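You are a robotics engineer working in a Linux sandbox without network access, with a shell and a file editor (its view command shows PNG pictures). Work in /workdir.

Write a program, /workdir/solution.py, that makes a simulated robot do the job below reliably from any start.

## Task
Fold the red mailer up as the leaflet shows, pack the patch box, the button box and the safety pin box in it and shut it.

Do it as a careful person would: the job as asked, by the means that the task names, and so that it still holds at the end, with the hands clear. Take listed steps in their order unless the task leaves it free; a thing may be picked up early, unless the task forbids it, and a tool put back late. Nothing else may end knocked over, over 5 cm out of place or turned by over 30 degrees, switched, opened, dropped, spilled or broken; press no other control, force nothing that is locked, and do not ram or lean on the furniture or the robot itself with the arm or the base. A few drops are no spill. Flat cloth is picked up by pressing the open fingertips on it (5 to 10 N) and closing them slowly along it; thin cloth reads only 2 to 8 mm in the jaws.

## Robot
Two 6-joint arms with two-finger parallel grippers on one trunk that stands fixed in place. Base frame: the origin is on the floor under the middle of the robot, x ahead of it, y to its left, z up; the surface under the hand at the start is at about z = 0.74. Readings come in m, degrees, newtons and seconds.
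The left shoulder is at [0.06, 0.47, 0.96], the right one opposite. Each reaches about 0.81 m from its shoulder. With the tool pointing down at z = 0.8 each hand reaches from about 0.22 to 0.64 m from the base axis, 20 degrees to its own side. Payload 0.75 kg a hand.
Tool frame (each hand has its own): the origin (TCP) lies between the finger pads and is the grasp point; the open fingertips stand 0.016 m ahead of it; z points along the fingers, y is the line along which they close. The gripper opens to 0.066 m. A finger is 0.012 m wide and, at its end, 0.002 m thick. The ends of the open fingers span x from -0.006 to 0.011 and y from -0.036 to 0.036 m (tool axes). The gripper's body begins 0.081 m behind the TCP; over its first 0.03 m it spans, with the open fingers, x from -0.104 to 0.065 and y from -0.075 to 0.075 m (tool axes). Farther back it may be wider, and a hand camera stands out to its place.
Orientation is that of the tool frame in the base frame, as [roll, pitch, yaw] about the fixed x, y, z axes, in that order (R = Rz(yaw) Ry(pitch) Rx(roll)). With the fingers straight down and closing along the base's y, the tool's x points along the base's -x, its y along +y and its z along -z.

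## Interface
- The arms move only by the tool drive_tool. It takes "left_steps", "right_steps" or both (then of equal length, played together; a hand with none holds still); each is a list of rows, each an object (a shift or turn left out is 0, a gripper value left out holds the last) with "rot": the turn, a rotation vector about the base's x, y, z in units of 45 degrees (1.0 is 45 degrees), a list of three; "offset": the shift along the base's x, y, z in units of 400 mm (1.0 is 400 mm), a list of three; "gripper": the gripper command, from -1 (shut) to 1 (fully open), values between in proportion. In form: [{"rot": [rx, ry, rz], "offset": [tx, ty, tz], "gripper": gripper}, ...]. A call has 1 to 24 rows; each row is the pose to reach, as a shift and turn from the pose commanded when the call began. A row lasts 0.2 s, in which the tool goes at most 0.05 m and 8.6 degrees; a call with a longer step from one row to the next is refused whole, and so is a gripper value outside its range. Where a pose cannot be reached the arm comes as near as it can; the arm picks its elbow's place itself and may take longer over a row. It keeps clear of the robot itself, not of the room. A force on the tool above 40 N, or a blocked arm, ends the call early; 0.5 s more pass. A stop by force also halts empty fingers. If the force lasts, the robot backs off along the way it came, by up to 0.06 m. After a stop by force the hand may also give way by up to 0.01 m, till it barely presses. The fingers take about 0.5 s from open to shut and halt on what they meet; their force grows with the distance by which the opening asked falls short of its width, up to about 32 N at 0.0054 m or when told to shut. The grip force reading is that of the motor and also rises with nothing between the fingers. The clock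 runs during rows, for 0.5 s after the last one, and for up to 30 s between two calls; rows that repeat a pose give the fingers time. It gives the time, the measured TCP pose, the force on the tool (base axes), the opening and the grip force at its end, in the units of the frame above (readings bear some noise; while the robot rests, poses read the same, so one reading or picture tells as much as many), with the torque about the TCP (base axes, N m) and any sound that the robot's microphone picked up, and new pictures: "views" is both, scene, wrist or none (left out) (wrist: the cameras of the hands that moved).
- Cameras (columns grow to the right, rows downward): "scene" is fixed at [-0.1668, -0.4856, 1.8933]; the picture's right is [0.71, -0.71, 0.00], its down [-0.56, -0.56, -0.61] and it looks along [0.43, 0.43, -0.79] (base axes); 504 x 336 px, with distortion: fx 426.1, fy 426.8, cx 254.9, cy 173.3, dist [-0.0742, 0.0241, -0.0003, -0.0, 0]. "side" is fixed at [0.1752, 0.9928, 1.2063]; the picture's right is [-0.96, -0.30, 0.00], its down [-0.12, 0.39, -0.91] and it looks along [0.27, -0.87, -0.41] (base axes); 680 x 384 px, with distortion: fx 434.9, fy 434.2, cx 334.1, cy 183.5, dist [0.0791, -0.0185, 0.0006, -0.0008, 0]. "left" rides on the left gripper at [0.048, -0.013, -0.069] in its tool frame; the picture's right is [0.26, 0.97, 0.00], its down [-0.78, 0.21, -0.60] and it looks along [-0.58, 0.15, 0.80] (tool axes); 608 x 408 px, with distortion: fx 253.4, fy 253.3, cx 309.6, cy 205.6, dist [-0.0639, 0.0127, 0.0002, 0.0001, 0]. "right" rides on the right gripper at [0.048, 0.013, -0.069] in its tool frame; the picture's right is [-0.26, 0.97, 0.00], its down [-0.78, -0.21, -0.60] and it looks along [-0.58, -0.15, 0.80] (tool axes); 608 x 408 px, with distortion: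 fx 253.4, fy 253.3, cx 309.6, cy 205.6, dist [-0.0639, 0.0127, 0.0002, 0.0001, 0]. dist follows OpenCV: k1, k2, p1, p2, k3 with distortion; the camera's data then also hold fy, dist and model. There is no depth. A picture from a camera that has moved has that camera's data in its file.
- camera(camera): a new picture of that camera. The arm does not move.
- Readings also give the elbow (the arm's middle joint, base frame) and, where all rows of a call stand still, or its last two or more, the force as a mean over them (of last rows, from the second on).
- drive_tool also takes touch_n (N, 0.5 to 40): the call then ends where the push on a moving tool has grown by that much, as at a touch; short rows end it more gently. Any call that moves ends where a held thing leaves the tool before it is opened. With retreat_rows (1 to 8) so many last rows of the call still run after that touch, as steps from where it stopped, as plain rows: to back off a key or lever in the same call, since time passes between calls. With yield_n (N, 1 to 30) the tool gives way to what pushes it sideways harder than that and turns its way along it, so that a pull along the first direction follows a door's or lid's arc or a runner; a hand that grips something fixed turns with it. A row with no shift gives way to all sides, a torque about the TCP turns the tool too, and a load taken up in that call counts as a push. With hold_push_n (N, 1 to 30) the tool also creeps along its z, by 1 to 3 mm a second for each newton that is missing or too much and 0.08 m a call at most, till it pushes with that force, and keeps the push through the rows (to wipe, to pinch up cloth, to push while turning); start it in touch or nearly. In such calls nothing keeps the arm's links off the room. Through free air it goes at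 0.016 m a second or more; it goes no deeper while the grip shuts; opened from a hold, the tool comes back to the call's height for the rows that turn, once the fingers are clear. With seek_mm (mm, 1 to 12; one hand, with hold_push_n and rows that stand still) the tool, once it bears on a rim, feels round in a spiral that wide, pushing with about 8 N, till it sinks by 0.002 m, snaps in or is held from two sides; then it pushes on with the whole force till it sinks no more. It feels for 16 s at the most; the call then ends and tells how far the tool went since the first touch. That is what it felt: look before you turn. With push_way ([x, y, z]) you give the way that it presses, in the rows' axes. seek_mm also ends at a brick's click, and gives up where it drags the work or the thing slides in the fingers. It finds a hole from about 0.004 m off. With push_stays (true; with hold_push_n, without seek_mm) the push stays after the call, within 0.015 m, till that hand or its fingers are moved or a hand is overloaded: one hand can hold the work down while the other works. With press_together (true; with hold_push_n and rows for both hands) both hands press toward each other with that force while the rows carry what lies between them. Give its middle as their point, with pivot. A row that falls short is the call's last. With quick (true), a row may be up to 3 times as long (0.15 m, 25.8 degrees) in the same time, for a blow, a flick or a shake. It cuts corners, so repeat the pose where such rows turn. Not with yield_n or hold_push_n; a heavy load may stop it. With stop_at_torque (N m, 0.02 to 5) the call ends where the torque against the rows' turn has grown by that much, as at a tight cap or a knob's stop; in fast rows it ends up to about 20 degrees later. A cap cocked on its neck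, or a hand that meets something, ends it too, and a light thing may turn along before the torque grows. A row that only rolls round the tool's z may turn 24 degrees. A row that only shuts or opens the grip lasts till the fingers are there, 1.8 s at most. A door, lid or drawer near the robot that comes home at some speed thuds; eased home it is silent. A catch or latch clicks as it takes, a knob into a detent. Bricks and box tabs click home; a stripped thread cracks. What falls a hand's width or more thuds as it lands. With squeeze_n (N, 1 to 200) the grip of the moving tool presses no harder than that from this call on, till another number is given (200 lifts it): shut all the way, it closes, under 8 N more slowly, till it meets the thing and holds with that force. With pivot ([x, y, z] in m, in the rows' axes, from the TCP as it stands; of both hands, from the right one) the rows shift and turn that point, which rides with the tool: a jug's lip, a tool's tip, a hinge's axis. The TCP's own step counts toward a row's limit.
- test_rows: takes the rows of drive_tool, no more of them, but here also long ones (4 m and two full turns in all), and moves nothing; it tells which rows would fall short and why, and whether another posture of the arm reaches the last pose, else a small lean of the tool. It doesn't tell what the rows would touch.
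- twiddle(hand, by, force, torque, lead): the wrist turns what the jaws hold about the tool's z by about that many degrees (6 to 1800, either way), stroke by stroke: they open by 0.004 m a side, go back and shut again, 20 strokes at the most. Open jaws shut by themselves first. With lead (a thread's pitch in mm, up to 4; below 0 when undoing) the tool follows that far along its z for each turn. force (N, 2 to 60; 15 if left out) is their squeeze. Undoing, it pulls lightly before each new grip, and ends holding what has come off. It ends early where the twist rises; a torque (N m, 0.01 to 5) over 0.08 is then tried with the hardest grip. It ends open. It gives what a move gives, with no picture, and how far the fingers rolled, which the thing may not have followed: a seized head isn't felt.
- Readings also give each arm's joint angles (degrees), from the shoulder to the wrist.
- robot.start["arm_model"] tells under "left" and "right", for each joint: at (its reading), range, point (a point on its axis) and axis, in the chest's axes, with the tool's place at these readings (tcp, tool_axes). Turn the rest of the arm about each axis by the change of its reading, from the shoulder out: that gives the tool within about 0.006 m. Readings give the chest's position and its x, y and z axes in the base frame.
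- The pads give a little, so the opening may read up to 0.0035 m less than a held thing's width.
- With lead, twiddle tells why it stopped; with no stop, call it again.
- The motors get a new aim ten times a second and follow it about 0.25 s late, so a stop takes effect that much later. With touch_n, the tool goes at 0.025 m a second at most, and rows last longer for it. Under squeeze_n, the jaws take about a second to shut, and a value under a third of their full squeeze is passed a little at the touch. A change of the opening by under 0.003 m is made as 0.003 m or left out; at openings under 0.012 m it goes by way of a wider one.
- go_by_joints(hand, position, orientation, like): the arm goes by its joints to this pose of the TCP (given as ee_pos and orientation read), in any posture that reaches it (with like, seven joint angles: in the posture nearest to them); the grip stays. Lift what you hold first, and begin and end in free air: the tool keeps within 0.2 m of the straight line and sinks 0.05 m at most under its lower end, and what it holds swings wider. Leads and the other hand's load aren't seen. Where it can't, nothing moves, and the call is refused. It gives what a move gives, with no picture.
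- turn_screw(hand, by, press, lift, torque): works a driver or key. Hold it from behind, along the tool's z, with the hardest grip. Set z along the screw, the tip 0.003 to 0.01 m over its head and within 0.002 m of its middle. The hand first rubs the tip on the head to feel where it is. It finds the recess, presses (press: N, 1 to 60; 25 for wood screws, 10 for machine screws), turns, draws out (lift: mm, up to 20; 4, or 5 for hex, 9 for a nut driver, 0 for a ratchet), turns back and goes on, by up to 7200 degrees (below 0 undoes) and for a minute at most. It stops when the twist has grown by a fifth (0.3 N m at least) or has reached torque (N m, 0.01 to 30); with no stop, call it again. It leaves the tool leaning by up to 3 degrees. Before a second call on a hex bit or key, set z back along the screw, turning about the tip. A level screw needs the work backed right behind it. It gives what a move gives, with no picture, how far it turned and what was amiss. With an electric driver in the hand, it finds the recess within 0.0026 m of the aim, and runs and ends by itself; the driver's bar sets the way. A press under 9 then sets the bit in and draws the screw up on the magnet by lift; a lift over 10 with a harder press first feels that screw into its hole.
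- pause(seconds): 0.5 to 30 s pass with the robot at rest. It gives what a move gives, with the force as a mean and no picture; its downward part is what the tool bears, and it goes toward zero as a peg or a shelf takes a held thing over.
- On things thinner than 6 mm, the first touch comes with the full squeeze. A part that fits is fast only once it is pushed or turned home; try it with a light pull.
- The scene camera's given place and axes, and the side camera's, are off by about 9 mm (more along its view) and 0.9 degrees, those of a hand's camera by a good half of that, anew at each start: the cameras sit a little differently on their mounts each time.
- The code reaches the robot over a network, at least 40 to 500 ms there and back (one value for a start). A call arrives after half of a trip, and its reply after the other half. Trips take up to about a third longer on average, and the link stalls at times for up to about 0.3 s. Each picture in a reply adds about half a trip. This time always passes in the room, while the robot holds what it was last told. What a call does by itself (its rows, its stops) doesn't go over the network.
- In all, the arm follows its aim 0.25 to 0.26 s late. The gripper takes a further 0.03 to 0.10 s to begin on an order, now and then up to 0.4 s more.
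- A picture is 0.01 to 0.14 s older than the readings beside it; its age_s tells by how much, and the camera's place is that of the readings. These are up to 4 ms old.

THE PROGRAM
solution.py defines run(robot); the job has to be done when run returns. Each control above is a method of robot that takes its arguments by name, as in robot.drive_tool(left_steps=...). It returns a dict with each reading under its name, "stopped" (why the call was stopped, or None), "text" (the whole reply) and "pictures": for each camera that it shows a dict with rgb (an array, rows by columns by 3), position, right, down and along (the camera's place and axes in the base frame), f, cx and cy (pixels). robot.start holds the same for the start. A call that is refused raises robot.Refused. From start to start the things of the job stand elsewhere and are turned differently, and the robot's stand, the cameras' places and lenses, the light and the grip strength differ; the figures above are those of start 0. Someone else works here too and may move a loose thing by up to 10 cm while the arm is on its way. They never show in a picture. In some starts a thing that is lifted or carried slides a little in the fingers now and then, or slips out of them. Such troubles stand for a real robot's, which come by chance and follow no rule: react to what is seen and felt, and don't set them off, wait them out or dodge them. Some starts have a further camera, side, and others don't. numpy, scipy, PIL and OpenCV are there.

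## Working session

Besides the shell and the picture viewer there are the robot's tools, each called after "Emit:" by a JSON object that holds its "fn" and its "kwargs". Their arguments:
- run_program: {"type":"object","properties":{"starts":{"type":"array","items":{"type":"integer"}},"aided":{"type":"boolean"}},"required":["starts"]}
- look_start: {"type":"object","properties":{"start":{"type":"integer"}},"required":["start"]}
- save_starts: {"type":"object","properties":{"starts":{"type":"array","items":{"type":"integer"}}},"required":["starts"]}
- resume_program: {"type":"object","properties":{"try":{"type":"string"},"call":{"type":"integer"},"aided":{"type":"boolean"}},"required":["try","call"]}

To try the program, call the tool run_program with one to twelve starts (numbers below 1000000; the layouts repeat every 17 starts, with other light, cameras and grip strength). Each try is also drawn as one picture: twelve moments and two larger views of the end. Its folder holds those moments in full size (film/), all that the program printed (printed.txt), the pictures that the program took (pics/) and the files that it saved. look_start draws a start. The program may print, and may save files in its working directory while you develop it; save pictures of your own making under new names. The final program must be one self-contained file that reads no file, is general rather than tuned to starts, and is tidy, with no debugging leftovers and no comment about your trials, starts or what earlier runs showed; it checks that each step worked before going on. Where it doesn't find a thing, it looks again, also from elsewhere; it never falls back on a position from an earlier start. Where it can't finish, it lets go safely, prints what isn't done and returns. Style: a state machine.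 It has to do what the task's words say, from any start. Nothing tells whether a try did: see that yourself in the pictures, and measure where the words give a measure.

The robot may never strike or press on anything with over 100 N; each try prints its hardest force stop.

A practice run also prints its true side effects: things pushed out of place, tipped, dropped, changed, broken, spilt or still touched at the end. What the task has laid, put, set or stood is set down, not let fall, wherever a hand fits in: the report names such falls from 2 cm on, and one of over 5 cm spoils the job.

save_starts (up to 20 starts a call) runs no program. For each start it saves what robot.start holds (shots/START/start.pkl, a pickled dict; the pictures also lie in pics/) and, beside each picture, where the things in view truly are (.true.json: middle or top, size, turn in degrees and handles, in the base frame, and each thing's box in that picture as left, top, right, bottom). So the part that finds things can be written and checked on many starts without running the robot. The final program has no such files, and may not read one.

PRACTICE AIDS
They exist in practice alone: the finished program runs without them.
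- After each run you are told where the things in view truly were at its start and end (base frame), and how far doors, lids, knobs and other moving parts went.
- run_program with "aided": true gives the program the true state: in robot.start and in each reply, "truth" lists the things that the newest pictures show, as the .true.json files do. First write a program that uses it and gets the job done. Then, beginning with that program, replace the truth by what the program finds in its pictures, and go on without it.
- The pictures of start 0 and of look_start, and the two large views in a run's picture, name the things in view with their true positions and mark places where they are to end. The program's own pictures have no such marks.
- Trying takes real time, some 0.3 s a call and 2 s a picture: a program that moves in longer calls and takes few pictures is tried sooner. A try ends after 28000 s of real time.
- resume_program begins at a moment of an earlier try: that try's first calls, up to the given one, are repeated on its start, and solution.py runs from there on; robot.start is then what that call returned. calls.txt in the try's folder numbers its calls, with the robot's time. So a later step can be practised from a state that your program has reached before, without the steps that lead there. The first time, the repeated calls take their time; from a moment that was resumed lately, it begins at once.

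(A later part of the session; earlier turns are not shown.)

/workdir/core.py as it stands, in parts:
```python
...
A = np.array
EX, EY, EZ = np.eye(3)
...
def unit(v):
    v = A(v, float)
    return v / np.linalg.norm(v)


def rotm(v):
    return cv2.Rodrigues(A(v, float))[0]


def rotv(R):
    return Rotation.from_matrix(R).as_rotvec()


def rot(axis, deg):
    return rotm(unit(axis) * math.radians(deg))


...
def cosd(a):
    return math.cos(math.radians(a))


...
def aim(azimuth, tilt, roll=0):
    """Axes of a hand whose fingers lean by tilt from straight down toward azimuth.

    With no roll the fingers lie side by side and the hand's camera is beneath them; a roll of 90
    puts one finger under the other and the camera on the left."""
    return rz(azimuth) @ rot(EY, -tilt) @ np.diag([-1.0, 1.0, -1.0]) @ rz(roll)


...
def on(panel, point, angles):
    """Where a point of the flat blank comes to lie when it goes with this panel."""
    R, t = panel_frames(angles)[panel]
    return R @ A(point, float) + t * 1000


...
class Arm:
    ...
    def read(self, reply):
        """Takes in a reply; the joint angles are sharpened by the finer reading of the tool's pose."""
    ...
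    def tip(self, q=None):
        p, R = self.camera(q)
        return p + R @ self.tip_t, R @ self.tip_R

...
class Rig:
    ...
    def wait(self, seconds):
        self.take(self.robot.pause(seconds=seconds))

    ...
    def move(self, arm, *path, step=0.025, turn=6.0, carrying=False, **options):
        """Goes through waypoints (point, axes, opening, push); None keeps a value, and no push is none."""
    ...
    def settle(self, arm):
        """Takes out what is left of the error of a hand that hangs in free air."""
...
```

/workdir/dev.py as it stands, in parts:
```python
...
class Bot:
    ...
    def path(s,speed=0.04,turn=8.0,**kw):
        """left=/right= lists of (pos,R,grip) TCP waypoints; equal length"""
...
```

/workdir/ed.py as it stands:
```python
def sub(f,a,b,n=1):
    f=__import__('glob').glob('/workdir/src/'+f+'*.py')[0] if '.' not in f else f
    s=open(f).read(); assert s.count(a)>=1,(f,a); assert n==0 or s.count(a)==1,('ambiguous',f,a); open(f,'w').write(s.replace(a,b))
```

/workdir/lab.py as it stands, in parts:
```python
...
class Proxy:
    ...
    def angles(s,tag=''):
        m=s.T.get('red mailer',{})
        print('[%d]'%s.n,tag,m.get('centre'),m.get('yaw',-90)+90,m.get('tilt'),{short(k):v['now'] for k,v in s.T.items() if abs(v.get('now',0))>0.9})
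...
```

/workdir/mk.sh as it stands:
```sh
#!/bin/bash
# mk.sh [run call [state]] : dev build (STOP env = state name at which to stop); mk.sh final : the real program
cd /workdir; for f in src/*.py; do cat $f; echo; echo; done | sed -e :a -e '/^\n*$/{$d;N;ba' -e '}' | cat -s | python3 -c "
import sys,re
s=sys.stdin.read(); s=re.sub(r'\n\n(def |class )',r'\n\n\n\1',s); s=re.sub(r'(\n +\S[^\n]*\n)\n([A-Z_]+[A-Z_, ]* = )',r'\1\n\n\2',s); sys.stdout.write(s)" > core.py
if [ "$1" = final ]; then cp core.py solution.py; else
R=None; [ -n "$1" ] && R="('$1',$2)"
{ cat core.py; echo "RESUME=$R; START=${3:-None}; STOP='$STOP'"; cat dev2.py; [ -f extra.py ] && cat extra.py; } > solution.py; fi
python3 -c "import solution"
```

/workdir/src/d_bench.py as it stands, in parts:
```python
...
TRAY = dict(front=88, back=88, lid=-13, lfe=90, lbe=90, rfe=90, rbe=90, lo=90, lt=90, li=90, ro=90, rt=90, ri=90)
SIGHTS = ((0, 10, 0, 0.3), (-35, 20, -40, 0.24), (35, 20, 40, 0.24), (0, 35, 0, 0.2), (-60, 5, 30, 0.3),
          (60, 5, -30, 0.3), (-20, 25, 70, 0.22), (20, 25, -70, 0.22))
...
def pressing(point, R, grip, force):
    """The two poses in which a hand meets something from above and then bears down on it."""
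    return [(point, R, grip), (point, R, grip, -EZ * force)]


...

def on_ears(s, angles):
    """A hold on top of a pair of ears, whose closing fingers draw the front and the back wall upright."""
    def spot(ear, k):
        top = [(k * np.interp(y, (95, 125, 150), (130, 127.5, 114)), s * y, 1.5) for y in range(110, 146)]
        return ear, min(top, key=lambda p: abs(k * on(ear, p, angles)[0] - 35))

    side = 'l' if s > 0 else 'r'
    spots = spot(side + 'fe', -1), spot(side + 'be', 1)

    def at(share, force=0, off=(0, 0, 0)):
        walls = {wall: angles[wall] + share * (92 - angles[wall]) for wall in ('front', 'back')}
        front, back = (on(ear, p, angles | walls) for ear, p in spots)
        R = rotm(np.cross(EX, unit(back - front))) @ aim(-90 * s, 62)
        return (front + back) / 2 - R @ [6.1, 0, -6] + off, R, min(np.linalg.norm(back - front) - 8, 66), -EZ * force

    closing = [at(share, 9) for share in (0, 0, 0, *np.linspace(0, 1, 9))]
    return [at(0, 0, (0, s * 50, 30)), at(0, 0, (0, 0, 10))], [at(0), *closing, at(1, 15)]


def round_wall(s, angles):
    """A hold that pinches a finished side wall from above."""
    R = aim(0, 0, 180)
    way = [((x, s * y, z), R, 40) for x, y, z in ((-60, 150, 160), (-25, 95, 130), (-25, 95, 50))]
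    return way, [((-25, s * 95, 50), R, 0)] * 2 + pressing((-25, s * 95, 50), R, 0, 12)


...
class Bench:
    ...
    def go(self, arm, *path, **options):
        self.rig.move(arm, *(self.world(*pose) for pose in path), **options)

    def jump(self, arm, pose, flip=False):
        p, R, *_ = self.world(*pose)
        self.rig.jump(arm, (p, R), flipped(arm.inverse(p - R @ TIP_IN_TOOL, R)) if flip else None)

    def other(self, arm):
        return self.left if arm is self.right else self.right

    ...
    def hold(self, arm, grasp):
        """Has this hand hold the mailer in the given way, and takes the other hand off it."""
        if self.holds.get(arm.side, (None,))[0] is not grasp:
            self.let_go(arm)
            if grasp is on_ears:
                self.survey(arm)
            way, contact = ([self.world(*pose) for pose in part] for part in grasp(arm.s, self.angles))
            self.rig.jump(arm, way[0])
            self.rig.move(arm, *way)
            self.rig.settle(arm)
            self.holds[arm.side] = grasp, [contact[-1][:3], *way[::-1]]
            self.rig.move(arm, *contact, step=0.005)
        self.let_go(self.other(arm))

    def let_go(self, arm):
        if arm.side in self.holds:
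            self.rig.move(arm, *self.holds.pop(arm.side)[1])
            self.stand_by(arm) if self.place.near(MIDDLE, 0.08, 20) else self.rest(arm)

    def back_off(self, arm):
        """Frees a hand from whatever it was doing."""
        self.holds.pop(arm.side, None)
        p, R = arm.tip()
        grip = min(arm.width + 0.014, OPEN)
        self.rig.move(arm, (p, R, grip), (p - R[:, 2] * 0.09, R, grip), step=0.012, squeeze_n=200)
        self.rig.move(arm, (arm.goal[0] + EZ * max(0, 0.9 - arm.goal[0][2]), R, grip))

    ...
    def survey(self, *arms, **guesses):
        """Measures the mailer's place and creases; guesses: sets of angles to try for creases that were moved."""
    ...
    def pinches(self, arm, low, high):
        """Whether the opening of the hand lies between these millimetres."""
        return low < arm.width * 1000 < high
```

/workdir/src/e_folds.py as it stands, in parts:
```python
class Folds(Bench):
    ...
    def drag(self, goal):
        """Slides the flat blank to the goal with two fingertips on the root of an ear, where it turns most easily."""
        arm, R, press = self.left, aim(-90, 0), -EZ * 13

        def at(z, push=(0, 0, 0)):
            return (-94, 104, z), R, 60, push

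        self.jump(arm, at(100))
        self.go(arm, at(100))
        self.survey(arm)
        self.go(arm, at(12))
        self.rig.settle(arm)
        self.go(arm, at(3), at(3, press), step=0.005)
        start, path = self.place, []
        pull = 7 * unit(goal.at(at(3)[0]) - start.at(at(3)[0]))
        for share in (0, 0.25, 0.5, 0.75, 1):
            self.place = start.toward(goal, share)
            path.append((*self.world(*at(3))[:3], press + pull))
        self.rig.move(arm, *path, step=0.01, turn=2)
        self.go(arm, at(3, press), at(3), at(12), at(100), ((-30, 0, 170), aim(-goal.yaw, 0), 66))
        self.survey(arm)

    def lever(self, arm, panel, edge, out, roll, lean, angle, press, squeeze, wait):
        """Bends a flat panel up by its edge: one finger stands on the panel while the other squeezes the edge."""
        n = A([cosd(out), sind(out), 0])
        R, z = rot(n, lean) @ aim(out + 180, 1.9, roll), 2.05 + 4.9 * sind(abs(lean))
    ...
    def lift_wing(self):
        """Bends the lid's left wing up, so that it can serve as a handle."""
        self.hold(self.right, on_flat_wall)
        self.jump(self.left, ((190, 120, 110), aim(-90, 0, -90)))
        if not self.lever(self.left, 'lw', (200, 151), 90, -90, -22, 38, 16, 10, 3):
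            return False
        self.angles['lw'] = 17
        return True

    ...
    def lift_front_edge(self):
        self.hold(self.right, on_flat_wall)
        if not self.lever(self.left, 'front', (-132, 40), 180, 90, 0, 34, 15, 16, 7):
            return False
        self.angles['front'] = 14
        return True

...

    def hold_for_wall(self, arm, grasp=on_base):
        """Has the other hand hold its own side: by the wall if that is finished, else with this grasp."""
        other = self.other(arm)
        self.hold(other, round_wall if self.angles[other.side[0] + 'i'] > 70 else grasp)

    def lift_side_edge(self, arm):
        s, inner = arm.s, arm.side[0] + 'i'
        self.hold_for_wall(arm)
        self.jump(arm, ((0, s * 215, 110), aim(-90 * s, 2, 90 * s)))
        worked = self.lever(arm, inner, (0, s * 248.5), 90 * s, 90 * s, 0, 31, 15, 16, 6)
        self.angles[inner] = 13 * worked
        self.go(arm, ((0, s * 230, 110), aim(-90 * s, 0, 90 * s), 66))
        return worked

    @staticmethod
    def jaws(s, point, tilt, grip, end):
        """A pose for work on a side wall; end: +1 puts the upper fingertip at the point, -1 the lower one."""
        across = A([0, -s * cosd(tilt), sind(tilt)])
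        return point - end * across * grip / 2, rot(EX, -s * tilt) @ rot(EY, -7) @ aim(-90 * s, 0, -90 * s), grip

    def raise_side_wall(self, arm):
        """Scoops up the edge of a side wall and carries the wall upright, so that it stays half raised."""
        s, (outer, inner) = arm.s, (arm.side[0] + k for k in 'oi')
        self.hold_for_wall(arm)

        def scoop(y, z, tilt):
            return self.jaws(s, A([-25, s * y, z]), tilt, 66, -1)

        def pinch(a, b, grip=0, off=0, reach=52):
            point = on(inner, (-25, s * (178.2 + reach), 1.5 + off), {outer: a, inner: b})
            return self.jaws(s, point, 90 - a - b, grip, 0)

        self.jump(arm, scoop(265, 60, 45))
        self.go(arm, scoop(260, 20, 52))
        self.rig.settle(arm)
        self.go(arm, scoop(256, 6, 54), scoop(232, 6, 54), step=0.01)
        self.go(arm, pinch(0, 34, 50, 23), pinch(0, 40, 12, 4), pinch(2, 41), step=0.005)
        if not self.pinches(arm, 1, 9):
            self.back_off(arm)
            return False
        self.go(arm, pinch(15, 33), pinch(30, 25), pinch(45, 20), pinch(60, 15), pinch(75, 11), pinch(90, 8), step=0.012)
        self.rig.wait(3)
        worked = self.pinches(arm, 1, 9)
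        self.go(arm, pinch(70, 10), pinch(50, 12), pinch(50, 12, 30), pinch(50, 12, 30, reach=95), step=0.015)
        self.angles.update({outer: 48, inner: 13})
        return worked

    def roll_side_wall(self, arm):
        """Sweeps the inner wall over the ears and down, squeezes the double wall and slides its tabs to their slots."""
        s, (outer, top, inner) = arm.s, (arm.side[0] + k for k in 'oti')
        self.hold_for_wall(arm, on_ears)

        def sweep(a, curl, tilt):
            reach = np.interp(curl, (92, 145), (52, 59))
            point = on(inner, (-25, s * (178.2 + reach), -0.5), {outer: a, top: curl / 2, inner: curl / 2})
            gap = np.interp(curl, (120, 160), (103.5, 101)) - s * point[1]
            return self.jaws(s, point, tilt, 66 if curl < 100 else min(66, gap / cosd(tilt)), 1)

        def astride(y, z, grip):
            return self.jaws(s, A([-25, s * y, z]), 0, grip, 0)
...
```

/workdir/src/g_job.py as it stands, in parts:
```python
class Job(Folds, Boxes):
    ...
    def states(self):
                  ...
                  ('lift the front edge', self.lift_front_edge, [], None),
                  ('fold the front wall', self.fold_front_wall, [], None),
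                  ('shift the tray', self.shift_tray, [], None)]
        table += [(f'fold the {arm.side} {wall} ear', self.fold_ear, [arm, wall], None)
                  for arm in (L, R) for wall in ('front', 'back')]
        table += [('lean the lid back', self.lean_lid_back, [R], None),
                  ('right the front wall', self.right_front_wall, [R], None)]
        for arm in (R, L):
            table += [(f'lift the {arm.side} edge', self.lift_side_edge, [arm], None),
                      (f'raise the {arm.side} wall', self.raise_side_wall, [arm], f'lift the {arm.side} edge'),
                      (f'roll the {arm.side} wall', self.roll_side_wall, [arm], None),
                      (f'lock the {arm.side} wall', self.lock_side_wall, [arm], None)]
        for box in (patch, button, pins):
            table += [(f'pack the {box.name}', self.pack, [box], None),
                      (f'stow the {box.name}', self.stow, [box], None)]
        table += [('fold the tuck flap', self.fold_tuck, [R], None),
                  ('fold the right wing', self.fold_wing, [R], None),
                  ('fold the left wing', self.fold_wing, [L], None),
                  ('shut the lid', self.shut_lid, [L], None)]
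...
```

View /workdir/start0/pics/000_scene.png

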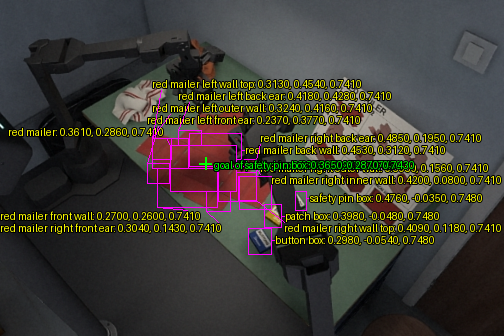

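```bash
cd /workdir && rm -f extra.py && cat ed.py lab.py dryf.py | head -120 && cp -r src old/src_053 && cat > /tmp/e1.py <<'EOF'
import sys; sys.path.insert(0,'/workdir')
from ed import sub
import re
s=open('/workdir/src/d_bench.py').read()
a=s.index('def on_ears'); b=s.index('def round_wall')
s=s[:a]+'''def on_front_wall(s, angles):
    """A hold that pinches the front wall from above and sets it upright."""
    R = aim(0, 0, 90 * s)
    found, upright = (on('front', (-113, s * 60, 1.5), dict(front=a)) for a in (angles['front'], UPRIGHT))
    way = [((-80, s * 150, 160), R, 36), (found + EZ * 60, R, 36), (found, R, 36)]
    return way, [(found, R, 0)] * 3 + pressing(upright, R, 0, 5)


def on_back_ear(s, angles):
    """A hold on the base, in which the fingers have first pinched the back ear and so drawn the back wall upright."""
    R, spot = aim(0, 12, 180), A([11, s * 95, 4])
    found = spot + EZ * 48 * max(0, cosd(angles['back']) - cosd(UPRIGHT))
    way = [((-60, s * 150, 160), R, 40), ((-12, s * 95, 115), R, 40), (found + [-2, 0, 10], R, 40), (found, R, 40)]
    return way, [(found, R, 0)] * 3 + pressing(spot, R, 0, 15)


'''+s[b:]
s=s.replace("SIGHTS = (","UPRIGHT = 87.3\nSIGHTS = (")
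s=s.replace('''            if grasp is on_ears:
                self.survey(arm)
''','')
s=s.replace("self.holds[arm.side] = grasp, [contact[-1][:3], *way[::-1]]","self.holds[arm.side] = grasp, [contact[-1][:3], *[(*contact[-1][:2], way[-1][2])] * 2, *way[::-1]]")
open('/workdir/src/d_bench.py','w').write(s)

s=open('/workdir/src/e_folds.py').read()
a=s.index('    def lift_side_edge'); b=s.index('    @staticmethod\n    def jaws')
s=s[:a]+s[b:]
a=s.index('    def raise_side_wall'); b=s.index('    def roll_side_wall')
s=s[:a]+'''    def raise_side_wall(self, arm):
        """Tips the tray till a finger fits under a side wall and carries that upright, so that it stays half raised."""
        s, other, (outer, inner) = arm.s, self.other(arm), (arm.side[0] + k for k in 'oi')
        for hand in self.rig.arms:
            self.let_go(hand)
        self.survey(arm, other)
        self.hold(other, on_front_wall)
        point, R, _, push = on_front_wall(-s, self.angles)[1][-1]

        def tipped(a):
            turn, edge = rot(EX, s * a), A([0, -s * 100, 0])
            return edge + turn @ (point - edge), turn @ R

        def scoop(y, z, tilt):
            return self.jaws(s, A([-25, s * y, z]), tilt, 66, -1)

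        def pinch(a, b, grip=0, off=0, reach=52):
            point = on(inner, (-25, s * (178.2 + reach), 1.5 + off), {outer: a, inner: b})
            return self.jaws(s, point, 90 - a - b, grip, 0)

        self.jump(arm, scoop(275, 60, 45))
        self.go(arm, scoop(265, 20, 52), scoop(262, 7, 54))
        self.rig.settle(arm)
        self.go(other, tipped(0), tipped(7), turn=1)
        self.go(arm, scoop(232, 7, 54), step=0.01)
        self.go(other, tipped(0), (point, R, 0, push), turn=1)
        self.go(arm, pinch(12, 20, 50, 23), pinch(16, 20, 12, 4), pinch(18, 20), pinch(18, 20), step=0.006)
        if not self.pinches(arm, 1, 9):
            self.back_off(arm)
            return False
        self.go(arm, pinch(30, 20), pinch(45, 20), pinch(60, 17), pinch(75, 15), pinch(90, 13), step=0.012)
        self.rig.wait(3)
        worked = self.pinches(arm, 1, 9)
        self.go(arm, pinch(70, 10), pinch(50, 8), pinch(50, 8, 30), pinch(50, 8, 30, reach=95), step=0.015)
        self.let_go(other)
        self.survey(arm, other, **{outer: (48, 30, 0), inner: (8, 5, 0)})
        return worked

'''+s[b:]
s=s.replace('hold_for_wall(arm, on_ears)','hold_for_wall(arm)')
s=s.replace('''def hold_for_wall(self, arm, grasp=on_base):
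        """Has the other hand hold its own side: by the wall if that is finished, else with this grasp."""''','''def hold_for_wall(self, arm):
        """Has the other hand hold its own side: by the wall if that is finished, else by the back ear."""''')
s=s.replace("> 70 else grasp)","> 70 else on_back_ear)")
s=s.replace("(-132, 40), 180, 90, 0, 34, 15, 16, 7)","(-123.5, 0), 180, 90, 0, 34, 12, 12, 7)").replace("-22, 38, 16, 10, 3)","-22, 38, 13, 10, 3)")
s=s.replace('''        pull = 7 * unit(''','''        pull = 10 * unit(''')
s=s.replace('''        self.rig.move(arm, *path, step=0.01, turn=2)
''','''        self.rig.move(arm, *path, step=0.01, turn=2)
        point, axes, *rest = path[-1]
        for _ in range(2):
            p, turned = arm.tip()
            lag, twist = (point - p) * [1, 1, 0], rotv(axes @ turned.T) * EZ
            self.rig.move(arm, (arm.goal[0] + 0.8 * lag, rotm(0.8 * twist) @ arm.goal[1], *rest), step=0.005, turn=2)
''')
open('/workdir/src/e_folds.py','w').write(s)
s=open('/workdir/src/g_job.py').read()
s=s.replace('''            table += [(f'lift the {arm.side} edge', self.lift_side_edge, [arm], None),
                      (f'raise the {arm.side} wall', self.raise_side_wall, [arm], f'lift the {arm.side} edge'),
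''','''            table += [(f'raise the {arm.side} wall', self.raise_side_wall, [arm], None),
''')
open('/workdir/src/g_job.py','w').write(s)
EOF
python3 /tmp/e1.py; ls runs/049_start10/ck_* | tail -3; ./mk.sh && python3 dryf.py 49.10 347 2>&1 | tail -40
```

```text
def sub(f,a,b,n=1):
    f=__import__('glob').glob('/workdir/src/'+f+'*.py')[0] if '.' not in f else f
    s=open(f).read(); assert s.count(a)>=1,(f,a); assert n==0 or s.count(a)==1,('ambiguous',f,a); open(f,'w').write(s.replace(a,b))
"dev harness: logging robot proxy, truth, checkpoints"
import pickle, contextlib, glob, time, traceback, numpy as np
np.set_printoptions(precision=1,suppress=True,linewidth=170)
DRY=False
class Proxy:
    def __init__(s,robot,n0=0):
        s._r=robot; s.start=robot.start; s.Refused=robot.Refused; s.n=n0; s.log=[]; s.T={}; s.ALL={}; s.time=0; s.note('start',{},robot.start)
    def note(s,name,kw,r):
        if r.get('truth'): s.T={t['name'].replace('red mailer ',''):t for t in r['truth']}; s.ALL.update(s.T)
        s.time=r.get('time_s',s.time)
        s.log.append(dict(n=s.n,name=name,kw=kw,r={k:v for k,v in r.items() if k!='pictures'}))
        if r.get('stopped'): print('   [%d] stopped:'%s.n,r['stopped'][:140])
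        for l in r.get('text','').split('\n'):
            if 'short by' in l or 'sound' in l or 'heard' in l: print('   [%d]'%s.n,l[:200])
    def __getattr__(s,name):
        if name.startswith('_'): raise AttributeError(name)
        def f(**kw):
            s.n+=1; r=getattr(s._r,name)(**kw); s.note(name,kw,r); return r
        return f
    def angles(s,tag=''):
        m=s.T.get('red mailer',{})
        print('[%d]'%s.n,tag,m.get('centre'),m.get('yaw',-90)+90,m.get('tilt'),{short(k):v['now'] for k,v in s.T.items() if abs(v.get('now',0))>0.9})
def short(k):
    k=k.replace(' wall','').replace('lid wing','wing'); w=k.split()
    return k if len(w)==1 else ''.join(x[0] for x in w)
def save(job,name):
    rig=getattr(job,'rig',job); r=rig.robot; rig.robot=None
    import copy
    pickle.dump((r.n,freeze(job)),open(f'ck_{name}.pkl','wb')); rig.robot=r; print('CHECKPOINT',name,'call',r.n)
def freeze(o,memo=None):
    memo={} if memo is None else memo
    if id(o) in memo: return memo[id(o)]
    if type(o).__name__=='function': return {'__fn':o.__name__}
    if isinstance(o,dict): return {k:freeze(v,memo) for k,v in o.items()}
    if isinstance(o,(list,tuple)): return type(o)(freeze(v,memo) for v in o)
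    if hasattr(o,'__dict__') and not callable(o):
        d=memo[id(o)]={'__cls':type(o).__name__}; d.update({k:freeze(v,memo) for k,v in o.__dict__.items()}); return d
    return o
def thaw(o,G,memo=None):
    memo={} if memo is None else memo
    if id(o) in memo: return memo[id(o)]
    if isinstance(o,dict):
        if '__fn' in o: return G[o['__fn']]
        if '__cls' in o:
            x=memo[id(o)]=object.__new__(G[o['__cls']]); x.__dict__.update({k:thaw(v,G,memo) for k,v in o.items() if k!='__cls'}); return x
        return {k:thaw(v,G,memo) for k,v in o.items()}
    if isinstance(o,(list,tuple)): return type(o)(thaw(v,G,memo) for v in o)
    return o
def load(run,name,P,G):
    n,o=pickle.load(open(glob.glob(f'/workdir/runs/{run}/ck_{name}.pkl')[0],'rb')); job=thaw(o,G); rig=getattr(job,'rig',job); rig.robot=P
    for a in rig.arms:
        if not hasattr(a,'push'): a.push=np.zeros(3)
    if P is not None: P.n=n
    return job
def main(robot,body):
    with open('out.txt','w',buffering=1) as f, contextlib.redirect_stdout(f):
        P=Proxy(robot); t=time.time()
        try: body(P)
        except Exception: traceback.print_exc(file=f)
        finally: pickle.dump(P.log,open('log.pkl','wb')); print('real time %.0f s'%(time.time()-t))
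def save2(job,n,i):
    if DRY: return
    r=job.rig.robot; job.rig.robot=None
    try: pickle.dump((i,freeze(job)),open('ck_%04d.pkl'%n,'wb'))
    finally: job.rig.robot=r
def load2(run,n,P,G):
    i,o=pickle.load(open(rd(run)+'/ck_%04d.pkl'%n,'rb')); job=thaw(o,G); job.rig.robot=P; P.n=n
    return job,i
def rd(spec):
    "run folder from '48' or '48.3'"
    r,_,s=str(spec).partition('.'); return glob.glob('/workdir/runs/%03d_start%s'%(int(r),s or '*'))[0]
"dryf.py run ck [state] [stop] : mock from a checkpoint"
import sys,dry,lab,mock,core,glob,pickle
from core import *
run,n=sys.argv[1],int(sys.argv[2]); G=dict(vars(core),Dev=dry.Dry); d=lab.rd(run); s=int(d.split('start')[1])
i,o=pickle.load(open(d+'/ck_%04d.pkl'%n,'rb')); J=lab.thaw(o,G); J.holds={k:(G[v[0]],v[1][-2::-1]) if isinstance(v[0],str) else v for k,v in J.holds.items()}
J.rig.robot=lab.Proxy(mock.Mock(s,J.rig)); mock.Mock.job=J
if len(sys.argv)>4:
    att=J.attempt
    def attempt(name,*a):
        if name==sys.argv[4]: sys.exit()
        return att(name,*a)
    J.attempt=attempt
J.work(int(sys.argv[3]) if len(sys.argv)>3 else i)
runs/049_start10/ck_0328.pkl
runs/049_start10/ck_0337.pkl
runs/049_start10/ck_0347.pkl
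right the front wall
      ~ drive R.rail-stand=9 R.q7=161
      ~ drive R.q7=161
raise the right wall
      ~ drive hands=1
      ~ drive hands=21
roll the right wall
      ~ drive L.rail:lfe=6 L.d405:front=0 L.d405:lfe=3
lock the right wall
raise the left wall
      ~ drive hands=1
      ~ drive hands=22
roll the left wall
lock the left wall
pack the patch box
      ~ jump R.q7=162
      ~ drive R.q7=161
      ~ drive R.q7=161
      ~ drive hands=19
      ~ drive hands=16
      ~ drive hands=21
stow the patch box
      ~ drive hands=21
stow the patch box
pack the button box
stow the button box
      ~ drive R.rail:front=0 R.d405:front=0
stow the button box
pack the safety pin box
stow the safety pin box
fold the tuck flap
fold the right wing
      ~ drive R.rail:rw=0
fold the left wing
      ~ drive L.rail:lw=0
shut the lid
      ~ drive L.rail:tuck=7
      ~ drive L.rail:lw=0
      ~ drive L.rail:lw=1
```

```bash
cd /workdir && cat mock.py dry.py | cut -c1-260
```

```text
"kinematic stand-in for offline path checks (no physics, no pictures); prints tight spots per call"
import pickle, numpy as np, core, lib0, chk, cv2
from scipy.spatial.transform import Rotation as Ro
class Mock:
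    class Refused(Exception): pass
    job=None; quiet=False; shots=[]; low=[]; tag=''
    def __init__(s,start=0,rig=None):
        s.start=pickle.load(open(f'/workdir/shots/{start}/start.pkl','rb')); s.start['truth']=list(lib0.truth(start).values())
        s.a={h:core.Arm(h,s.start) for h in ('left','right')}; s.state={k:v for k,v in s.start.items() if k not in('arm_model',)}; s.g={'left':1,'right':1}; s.time=0; s.said=None
        if rig:
            for a in rig.arms: s.a[a.side].command=a.command; s.a[a.side].q=a.q.copy(); s.g[a.side]=a.grip/.033-1
            s.update()
    def update(s):
        for h,a in s.a.items():
            p,R=a.forward(a.q); s.state.update({h+'_ee_pos':p.tolist(),h+'_orientation':Ro.from_matrix(R).as_euler('xyz',degrees=True).tolist(),h+'_joint angles':np.insert(a.q,2,0).tolist(),h+'_width':(s.g[h]+1)*.033})
    def now(s): return [a.q.copy() for a in s.a.values()],[(g+1)*.033 for g in s.g.values()]
    def check(s,trace,tag):
        j=Mock.job
        if j is None or Mock.quiet or j.place is None: return
        for qs,ws in trace[::3] if 'right' in Mock.tag else []:
            P=np.vstack(list(chk.cloud(j.rig.arms[1],qs[1],ws[1]).values())); Mock.low.append((Mock.tag,P[P[:,2]<.77]))
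        worst={}
        for qs,ws in trace[::-1][::4]:
            for k,v in chk.state(j.rig.arms,qs,ws,j.place,j.angles).items(): worst[k]=min(v,worst.get(k,1e9))
        mv=[h for i,h in enumerate('LR') if np.ptp([t[0][i] for t in trace],axis=0).max()>.5]
        out=[f'{k}={v:.0f}' for k,v in worst.items() if (k[0] in mv or k=='hands') and (v<((8 if tag=='jump' else -1) if '.f' in k else 8) if ':' in k else v<(25 if k=='hands' else 12))]
        for i,h in enumerate('LR'):
            Q=np.array([t[0][i] for t in trace])
            if np.ptp(Q,axis=0).max()>.5:
                if Q[:,1].max()>64: out.append(f'{h}.q2={Q[:,1].max():.0f}')
                if abs(Q[:,4]).min()<15: out.append(f'{h}.q6={abs(Q[:,4]).min():.0f}')
                if abs(Q[:,5]).max()>160: out.append(f'{h}.q7={abs(Q[:,5]).max():.0f}')
                if abs(Q[:,3]).max()>120: out.append(f'{h}.q5={abs(Q[:,3]).max():.0f}')
        if out and out!=s.said: print('      ~',tag,' '.join(out))
        s.said=out
    def snap(s):
        j=Mock.job; Mock.shots.append(chk.draw(j.rig.arms,*s.now(),j.place,j.angles)); S=Mock.shots+[Mock.shots[0]*0]*(len(Mock.shots)%1); cv2.imwrite('/workdir/v/a.png',np.vstack(S))
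    def drive_tool(s,**kw):
        c0={h:a.command for h,a in s.a.items()}; trace=[s.now()]; n=len(kw.get('left_steps') or kw.get('right_steps')); s.time+=n*.2+.8
        for i in range(n):
            for h,a in s.a.items():
                if not kw.get(h+'_steps'): continue
                p0,R0=c0[h]; row=kw[h+'_steps'][i]
                a.command=(p0+np.array(row['offset'])*.4,core.rotm(np.array(row['rot'])*np.pi/4)@R0); q=a.inverse(*a.command,a.q); s.g[h]=row['gripper']
                if q is None or np.any(q<a.limits[:,0]) or np.any(q>a.limits[:,1]): print('MOCK: out of reach',h,q); continue
                if abs(q-a.q).max()>25: print('MOCK: jump',h,a.q,q)
                G=a.loads(q); q=q+core.SAG_PER_LOAD*G; pl=core.PLAY+core.PLAY_PER_LOAD*abs(G); a.q=np.clip(a.q,q-pl,q+pl)
            trace.append(s.now())
        s.check(trace,'drive'); s.update(); return dict(s.state)
    def go_by_joints(s,hand,position,orientation,like=None):
        a=s.a[hand]; a.command=(np.array(position),Ro.from_euler('xyz',orientation,degrees=True).as_matrix()); q=a.inverse(*a.command,np.delete(np.array(like),2)); q0=a.q; trace=[]; s.time+=3
        G=a.loads(q); q=q+core.SAG_PER_LOAD*G; pl=core.PLAY+core.PLAY_PER_LOAD*abs(G); q=np.clip(q0,q-pl,q+pl)
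        for t in np.linspace(0,1,31): a.q=q0+(q-q0)*t; trace.append(s.now())
        s.check(trace,'jump'); s.update(); return dict(s.state)
    def camera(s,camera): return dict(s.state)
    def pause(s,seconds): return dict(s.state)
"dry.py start [x y yaw] : the whole job on the kinematic mock"
import sys,pickle,numpy as np,lab,lib0,mock,chk,core
from core import *
lab.DRY=True
def free_map(s):
    S=pickle.load(open(f'shots/{s}/start.pkl','rb')); T=lib0.truth(s); m=T['red mailer']; pl=Place(*m['centre'][:2],m['yaw']+90); V={k:View(p) for k,p in S['pictures'].items()}; p0=find_blank([V['scene'],V['left'],V['right']]); free=np.zeros(GRID.shape[:2],boo
    for k in ('left','scene'):
        f=fit_blank(V[k],p0); V[k].R=pl.R@f['R'].T; V[k].t=pl.t-V[k].R@f['t']; free|=bare_table(V[k])
    # fill the table rectangle on the near right, which the start pictures show badly
    G=GRID; free|=(G[...,0]>pl.x-.148)&(G[...,0]<.6)&(G[...,1]>pl.y-.648)&(G[...,1]<.1)
    return free|under_mailer(pl.local(np.dstack([GRID,GRID[...,0]*0]))/1000,margin=.008)
class Dry(Job):
    station_given=None; start=0
    def take_sights(self,counts):
        for a in self.rig.arms: self.rest(a)
        if self.place is None:
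            T=lib0.truth(self.start); m=T['red mailer']; self.place=Place(*m['centre'][:2],m['yaw']+90); self.free=free_map(self.start)
            for b in self.cartons: b.centre,b.yaw=A(T[b.name]['centre']),T[b.name]['yaw']
        n=[]
        for arm,c in zip(self.rig.arms,counts):
            ps=[self.gaze(arm,self.place.at(20,arm.s*50,0),*w) for w in SIGHTS[:c]]; n.append(sum(p is not None for p in ps))
            for p in ps:
                if p: self.rig.jump(arm,p)
            self.rest(arm)
        if n!=list(counts): print('   sights',n)
        return True
    def survey(self,*arms,**g): self.angles.update({k:v[0] for k,v in g.items()})
    def pinches(self,*a): return True
    def choose_station(self):
        st=self.station_given or super().choose_station(); print('   station',st.x,st.y,st.yaw); return st
    def attempt(self,name,step,args):
        if self.loud: print(name)
        mock.Mock.tag=name; self.rig.clicks=9; ok=super().attempt(name,step,args)
        if 'aside' in name: print('   ',name,args[0].centre*1000,round(wrap(args[0].yaw,180)),ok)
        return ok
    loud=True
    def look_inside(self,b): super().look_inside(b); return True
Rig.look=lambda s,*e:[View(s.robot.start['pictures']['scene'])]*len(e)
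Carton.fit=lambda s,v,c,y,far=0,held=False:not held; Carton.find=lambda s,*a:True
core.bare_table=lambda v:False
def make(s,station=None):
    P=lab.Proxy(mock.Mock(s)); J=Dry(P); J.start=s; J.station_given=station; mock.Mock.job=J; return J
if __name__=='__main__':
    a=sys.argv; J=make(int(a[1]),Place(*map(float,a[2:5])) if len(a)>4 else None); J.work(); print('sim time %.0f calls %d'%(J.rig.robot._r.time,J.rig.robot.n))
    pickle.dump(mock.Mock.low,open('v/low.pkl','wb'))
```

```bash
cd /workdir && cat chk.py | cut -c1-240 | head -40
```

```text
"offline clearance checks"
import numpy as np, cv2, core
from core import *
from scipy.spatial import cKDTree
def boxpts(x0,x1,y0,y1,d0,d1,n=6.):
    g=[np.linspace(a,b,max(2,int(abs(b-a)/n)+1)) for a,b in ((x0,x1),(y0,y1),(-d1,-d0))]
    P=np.stack(np.meshgrid(*g,indexing='ij'),-1); m=np.zeros(P.shape[:3],bool); m[[0,-1]]=m[:,[0,-1]]=m[:,:,[0,-1]]=True; return P[m]
def hand(w,side):
    w*=1000; parts={}
    for s,nm in ((1,'f+'),(-1,'f-')):
        parts[nm]=np.vstack([boxpts(-4.9-.357*d,4.9+.205*d,s*(w/2+.097*d),s*(w/2+2.3+.415*d),d,d,4.) for d in np.arange(0,98,3.)])
    parts['rail']=boxpts(-32,32,-77,77,97,127); parts['motor']=boxpts(-30,30,-30,30,135,235)
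    parts['d405']=boxpts(-104,-30,-22,22,97,150); c=-13 if side=='left' else 13; parts['cam']=boxpts(32,65,c-15,c+15,85,115)
    return {k:v/1000 for k,v in parts.items()}
def cloud(arm,q,w):
    p,R=arm.tip(q); parts={k:v@R.T+p for k,v in hand(w,arm.side).items()}
    pts=arm.chain(q)[0]; e,wr=pts[2],pts[3]; d=unit(wr-e); u=unit(np.cross(d,EZ)); v=np.cross(d,u)
    parts['arm']=A([e+(wr-e)*t+.035*(u*np.cos(a)+v*np.sin(a)) for t in np.linspace(0,1,25) for a in np.arange(12)*np.pi/6]); return parts
def panel_dist(P,place,angles):
    F=panel_frames(angles); Q=(P-place.t)@place.R; out={}
    for k,(R,t) in F.items():
        U=(Q-t)@R; poly=PANELS[k][3]
        if k=='front': poly=A([(-132,-95),(-59,-95),(-59,95),(-132,95)])/1000
        n=np.roll(poly,-1,0)-poly; n=np.column_stack([n[:,1],-n[:,0]]); n/=np.linalg.norm(n,axis=1,keepdims=True)+1e-12
        e=(U[:,:2]@n.T-np.sum(n*poly,1)).max(1); out[k]=np.hypot(np.maximum(e,0),np.maximum(abs(U[:,2]-.0015)-.0015,0)).min()*1000
    return out
def state(arms,qs,ws,place=None,angles=None):
    C=[cloud(a,q,w) for a,q,w in zip(arms,qs,ws)]; out={}
    for a,c in zip(arms,C):
        h=a.side[0].upper()
        for k,P in c.items():
            if k[0]!='f': out[f'{h}.{k}-table']=(P[:,2].min()-TABLE)*1000
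            out[f'{h}.{k}-stand']=np.hypot(np.maximum(P[:,0]-.19,0),np.maximum(P[:,2]-.833,0)).min()*1000
            lf=A([np.maximum(.60+np.maximum(P[:,2]-.74,0)*.45-P[:,0],0),np.maximum(P[:,1]-.16,0),np.maximum(P[:,2]-1.03,0)]); out[f'{h}.{k}-leaflet']=np.linalg.norm(lf,axis=0).min()*1000
            if place is not None and (P[:,2].min()<1.02):
                for n,d in panel_dist(P,place,angles).items(): out[f'{h}.{k}:{n}']=d
    out['hands']=cKDTree(np.vstack(list(C[0].values()))).query(np.vstack(list(C[1].values())))[0].min()*1000
    return out
def draw(arms,qs,ws,place,angles,size=420):
    "three views in the mailer frame"
```

```bash
cd /workdir && python3 -c "
from ed import sub
sub('d_','R = aim(0, 0, 90 * s)','R = aim(0, 0, -90 * s)')" && ./mk.sh && python3 dryf.py 49.10 347 17 'pack the patch box' 2>&1 | tail -40; ./mk.sh 49.10 347
```

```text
right the front wall
      ~ drive R.rail-stand=9 R.q7=161
      ~ drive R.q7=161
raise the right wall
      ~ drive hands=14
roll the right wall
      ~ drive L.rail:lfe=6 L.d405:front=0 L.d405:lfe=3
lock the right wall
raise the left wall
      ~ drive hands=14
roll the left wall
lock the left wall
```

Emit:
{"fn": "resume_program", "kwargs": {"try": "049_start10", "call": 347, "aided": true}}

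```text
start 10: the program ran to its end; ended at 761 s after 78 calls; force stops 3, the hardest at 41 N; side effects: none; picture: runs/054_start10/film.png
truly, at the start (base frame, m): red mailer middle [0.422, 0.262, 0.741], turned -85.0 degrees; patch box middle [0.42, -0.115, 0.748], turned -75.0 degrees; red mailer inside top [0.426, 0.262, 0.743], turned -85.0 degrees; button box middle [0.332, -0.127, 0.748], turned -79.0 degrees; safety pin box middle [0.519, -0.101, 0.748], turned -88.0 degrees; red mailer front wall middle [0.327, 0.254, 0.741], turned to 0.0 degrees (shut 90.0, open 0.0); red mailer right outer wall middle [0.433, 0.127, 0.741], turned to -0.0 degrees (shut 90.0, open 0.0); red mailer back wall middle [0.518, 0.27, 0.741], turned to -0.0 degrees (shut 90.0, open 0.0); red mailer right front ear middle [0.338, 0.133, 0.741], turned to -0.0 degrees (shut 90.0, open 0.0); red mailer right back ear middle [0.526, 0.148, 0.741], turned to 0.0 degrees (shut 90.0, open 0.0); red mailer right wall top middle [0.436, 0.088, 0.741], turned to 0.0 degrees (shut 90.0, open 0.0); red mailer left outer wall middle [0.412, 0.396, 0.741], turned to -0.0 degrees (shut 90.0, open 0.0); red mailer left front ear middle [0.319, 0.375, 0.741], turned to -0.0 degrees (shut 90.0, open 0.0); red mailer right inner wall middle [0.439, 0.048, 0.741], turned to 0.0 degrees (shut 90.0, open 0.0); red mailer left back ear middle [0.506, 0.39, 0.741], turned to 0.0 degrees (shut 90.0, open 0.0); red mailer lid middle [0.611, 0.277, 0.741], turned to -0.0 degrees (shut 90.0, open 0.0)
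truly, at the end (base frame, m): red mailer middle [0.393, -0.019, 0.741], turned -83.0 degrees; patch box middle [0.497, -0.352, 0.748], turned 0.0 degrees; red mailer inside top [0.397, -0.018, 0.743], turned -83.0 degrees; button box middle [0.507, -0.277, 0.748], turned 1.0 degrees; safety pin box middle [0.541, -0.214, 0.748], turned 0.0 degrees; red mailer right wall top middle [0.409, -0.163, 0.801], turned to 42.4 degrees (shut 90.0, open 0.0); red mailer left inner wall middle [0.368, 0.194, 0.742], turned to 0.1 degrees (shut 90.0, open 0.0); red mailer right inner wall middle [0.406, -0.132, 0.822], turned to 58.7 degrees (shut 90.0, open 0.0); red mailer left wall top middle [0.373, 0.155, 0.742], turned to 0.1 degrees (shut 90.0, open 0.0); red mailer right outer wall middle [0.407, -0.14, 0.77], turned to 49.8 degrees (shut 90.0, open 0.0); red mailer left lid wing middle [0.484, 0.107, 0.863], turned to -0.0 degrees (shut 90.0, open 0.0); red mailer right front ear middle [0.37, -0.117, 0.778], turned to 89.5 degrees (shut 90.0, open 0.0); red mailer right lid wing middle [0.511, -0.12, 0.862], turned to -1.2 degrees (shut 90.0, open 0.0); tea towel middle [0.452, 0.651, 0.76], its own corners [[0.495, 0.638, 0.741], [0.531, 0.758, 0.742], [0.454, 0.738, 0.742], [0.337, 0.594, 0.741]], 24% lying open; red mailer left outer wall middle [0.377, 0.115, 0.742], turned to 0.2 degrees (shut 90.0, open 0.0); red mailer right back ear middle [0.446, -0.107, 0.782], turned to 92.2 degrees (shut 90.0, open 0.0)
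truly, parts that move: red mailer front wall turns from 90 (shut) to 0 (open) degrees: 0 at the start, 0 to 149.7 on the way, 87.4 at the end; red mailer right outer wall turns from 90 (shut) to 0 (open) degrees: -0 at the start, -5 to 90.9 on the way, 49.8 at the end; red mailer back wall turns from 90 (shut) to 0 (open) degrees: -0 at the start, -0 to 86.3 on the way, 74.8 at the end; red mailer right front ear turns from 90 (shut) to 0 (open) degrees: -0 at the start, -33.1 to 155.1 on the way, 89.5 at the end; red mailer right back ear turns from 90 (shut) to 0 (open) degrees: 0 at the start, -25.2 to 156.9 on the way, 92.2 at the end; red mailer right wall top turns from 90 (shut) to 0 (open) degrees: 0 at the start, 0 to 79.9 on the way, 42.4 at the end; red mailer left outer wall turns from 90 (shut) to 0 (open) degrees: -0 at the start, -0.6 to 6.7 on the way, 0.2 at the end; red mailer left front ear turns from 90 (shut) to 0 (open) degrees: -0 at the start, -33.1 to 154.6 on the way, 84.9 at the end
```

```bash
cd /workdir && cut -c1-220 runs/054*/out.txt
```

```text
[347] t=607 #17 right the front wall
   [355] survey (0.375 0.002 -1) err 0.5 3.8 -0.1 h362/843 v1.1 front=90/90 back=85/85 lid=-12/-11
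[355] t=619 #18 raise the right wall
   [361] survey (0.376 0.001 -1) err 0.7 5.4 0.1 h598/1188 v0.7 front=90/90 back=84/85 lid=-11/-11
   [373] width 1.8
   [375] width 1.8
   [382] survey (0.366 0.002 -0) err 1.4 4.5 -0.2 h541/1088 v0.7 front=88/89 back=83/83 lid=-11/-11 ro=45/46 ri=4/1
[382] t=670 #19 roll the right wall
   [392] stopped: stopped in row 10 (right hand): the force on the tool passed its limit at 40 N (the readings are from after the stop); the commanded pose is
Stopped while trying to roll the right wall: stopped in row 10 (right hand): the force on the tool passed its limit at 40 N (the readings are from after the stop); the commanded pose is now the measured one
   FAILED roll the right wall front=89 back=82 lid=-11 lfe=95 lbe=96 rfe=109 rbe=95 ro=91 rt=28
[395] t=697 #19 roll the right wall
   [399] stopped: stopped in row 12 (right hand): the force on the tool passed its limit at 41 N (the readings are from after the stop); the commanded pose is
Stopped while trying to roll the right wall: stopped in row 12 (right hand): the force on the tool passed its limit at 41 N (the readings are from after the stop); the commanded pose is now the measured one
   FAILED roll the right wall front=88 back=82 lid=-11 lfe=98 lbe=98 rfe=109 rbe=95 ro=91 rt=28
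[402] t=713 #19 roll the right wall
   [407] width 8.3
   [414] survey (0.374 -0.004 3) err -1.2 3.9 -0.3 h273/664 v0.9 front=87/88 back=81/82 lid=-12/-12 ro=50/51 rt=24/43 ri=47/63
   FAILED roll the right wall front=88 back=82 lid=-12 lfe=87 lbe=87 rfe=90 rbe=90 ro=51 rt=43 ri=63
[414] t=735 #19 roll the right wall
   [418] stopped: stopped in row 12 (right hand): the force on the tool passed its limit at 40 N (the readings are from after the stop); the commanded pose is
Stopped while trying to roll the right wall: stopped in row 12 (right hand): the force on the tool passed its limit at 40 N (the readings are from after the stop); the commanded pose is now the measured one
   FAILED roll the right wall front=88 back=82 lid=-12 lfe=86 lbe=87 rfe=90 rbe=124 ro=73 rt=43 ri=59
Gave up: could not roll the right wall. Not done: roll the right wall, lock the right wall, raise the left wall, roll the left wall, lock the left wall, pack the patch box, stow the patch box, pack the button box, stow t
real time 277 s
```

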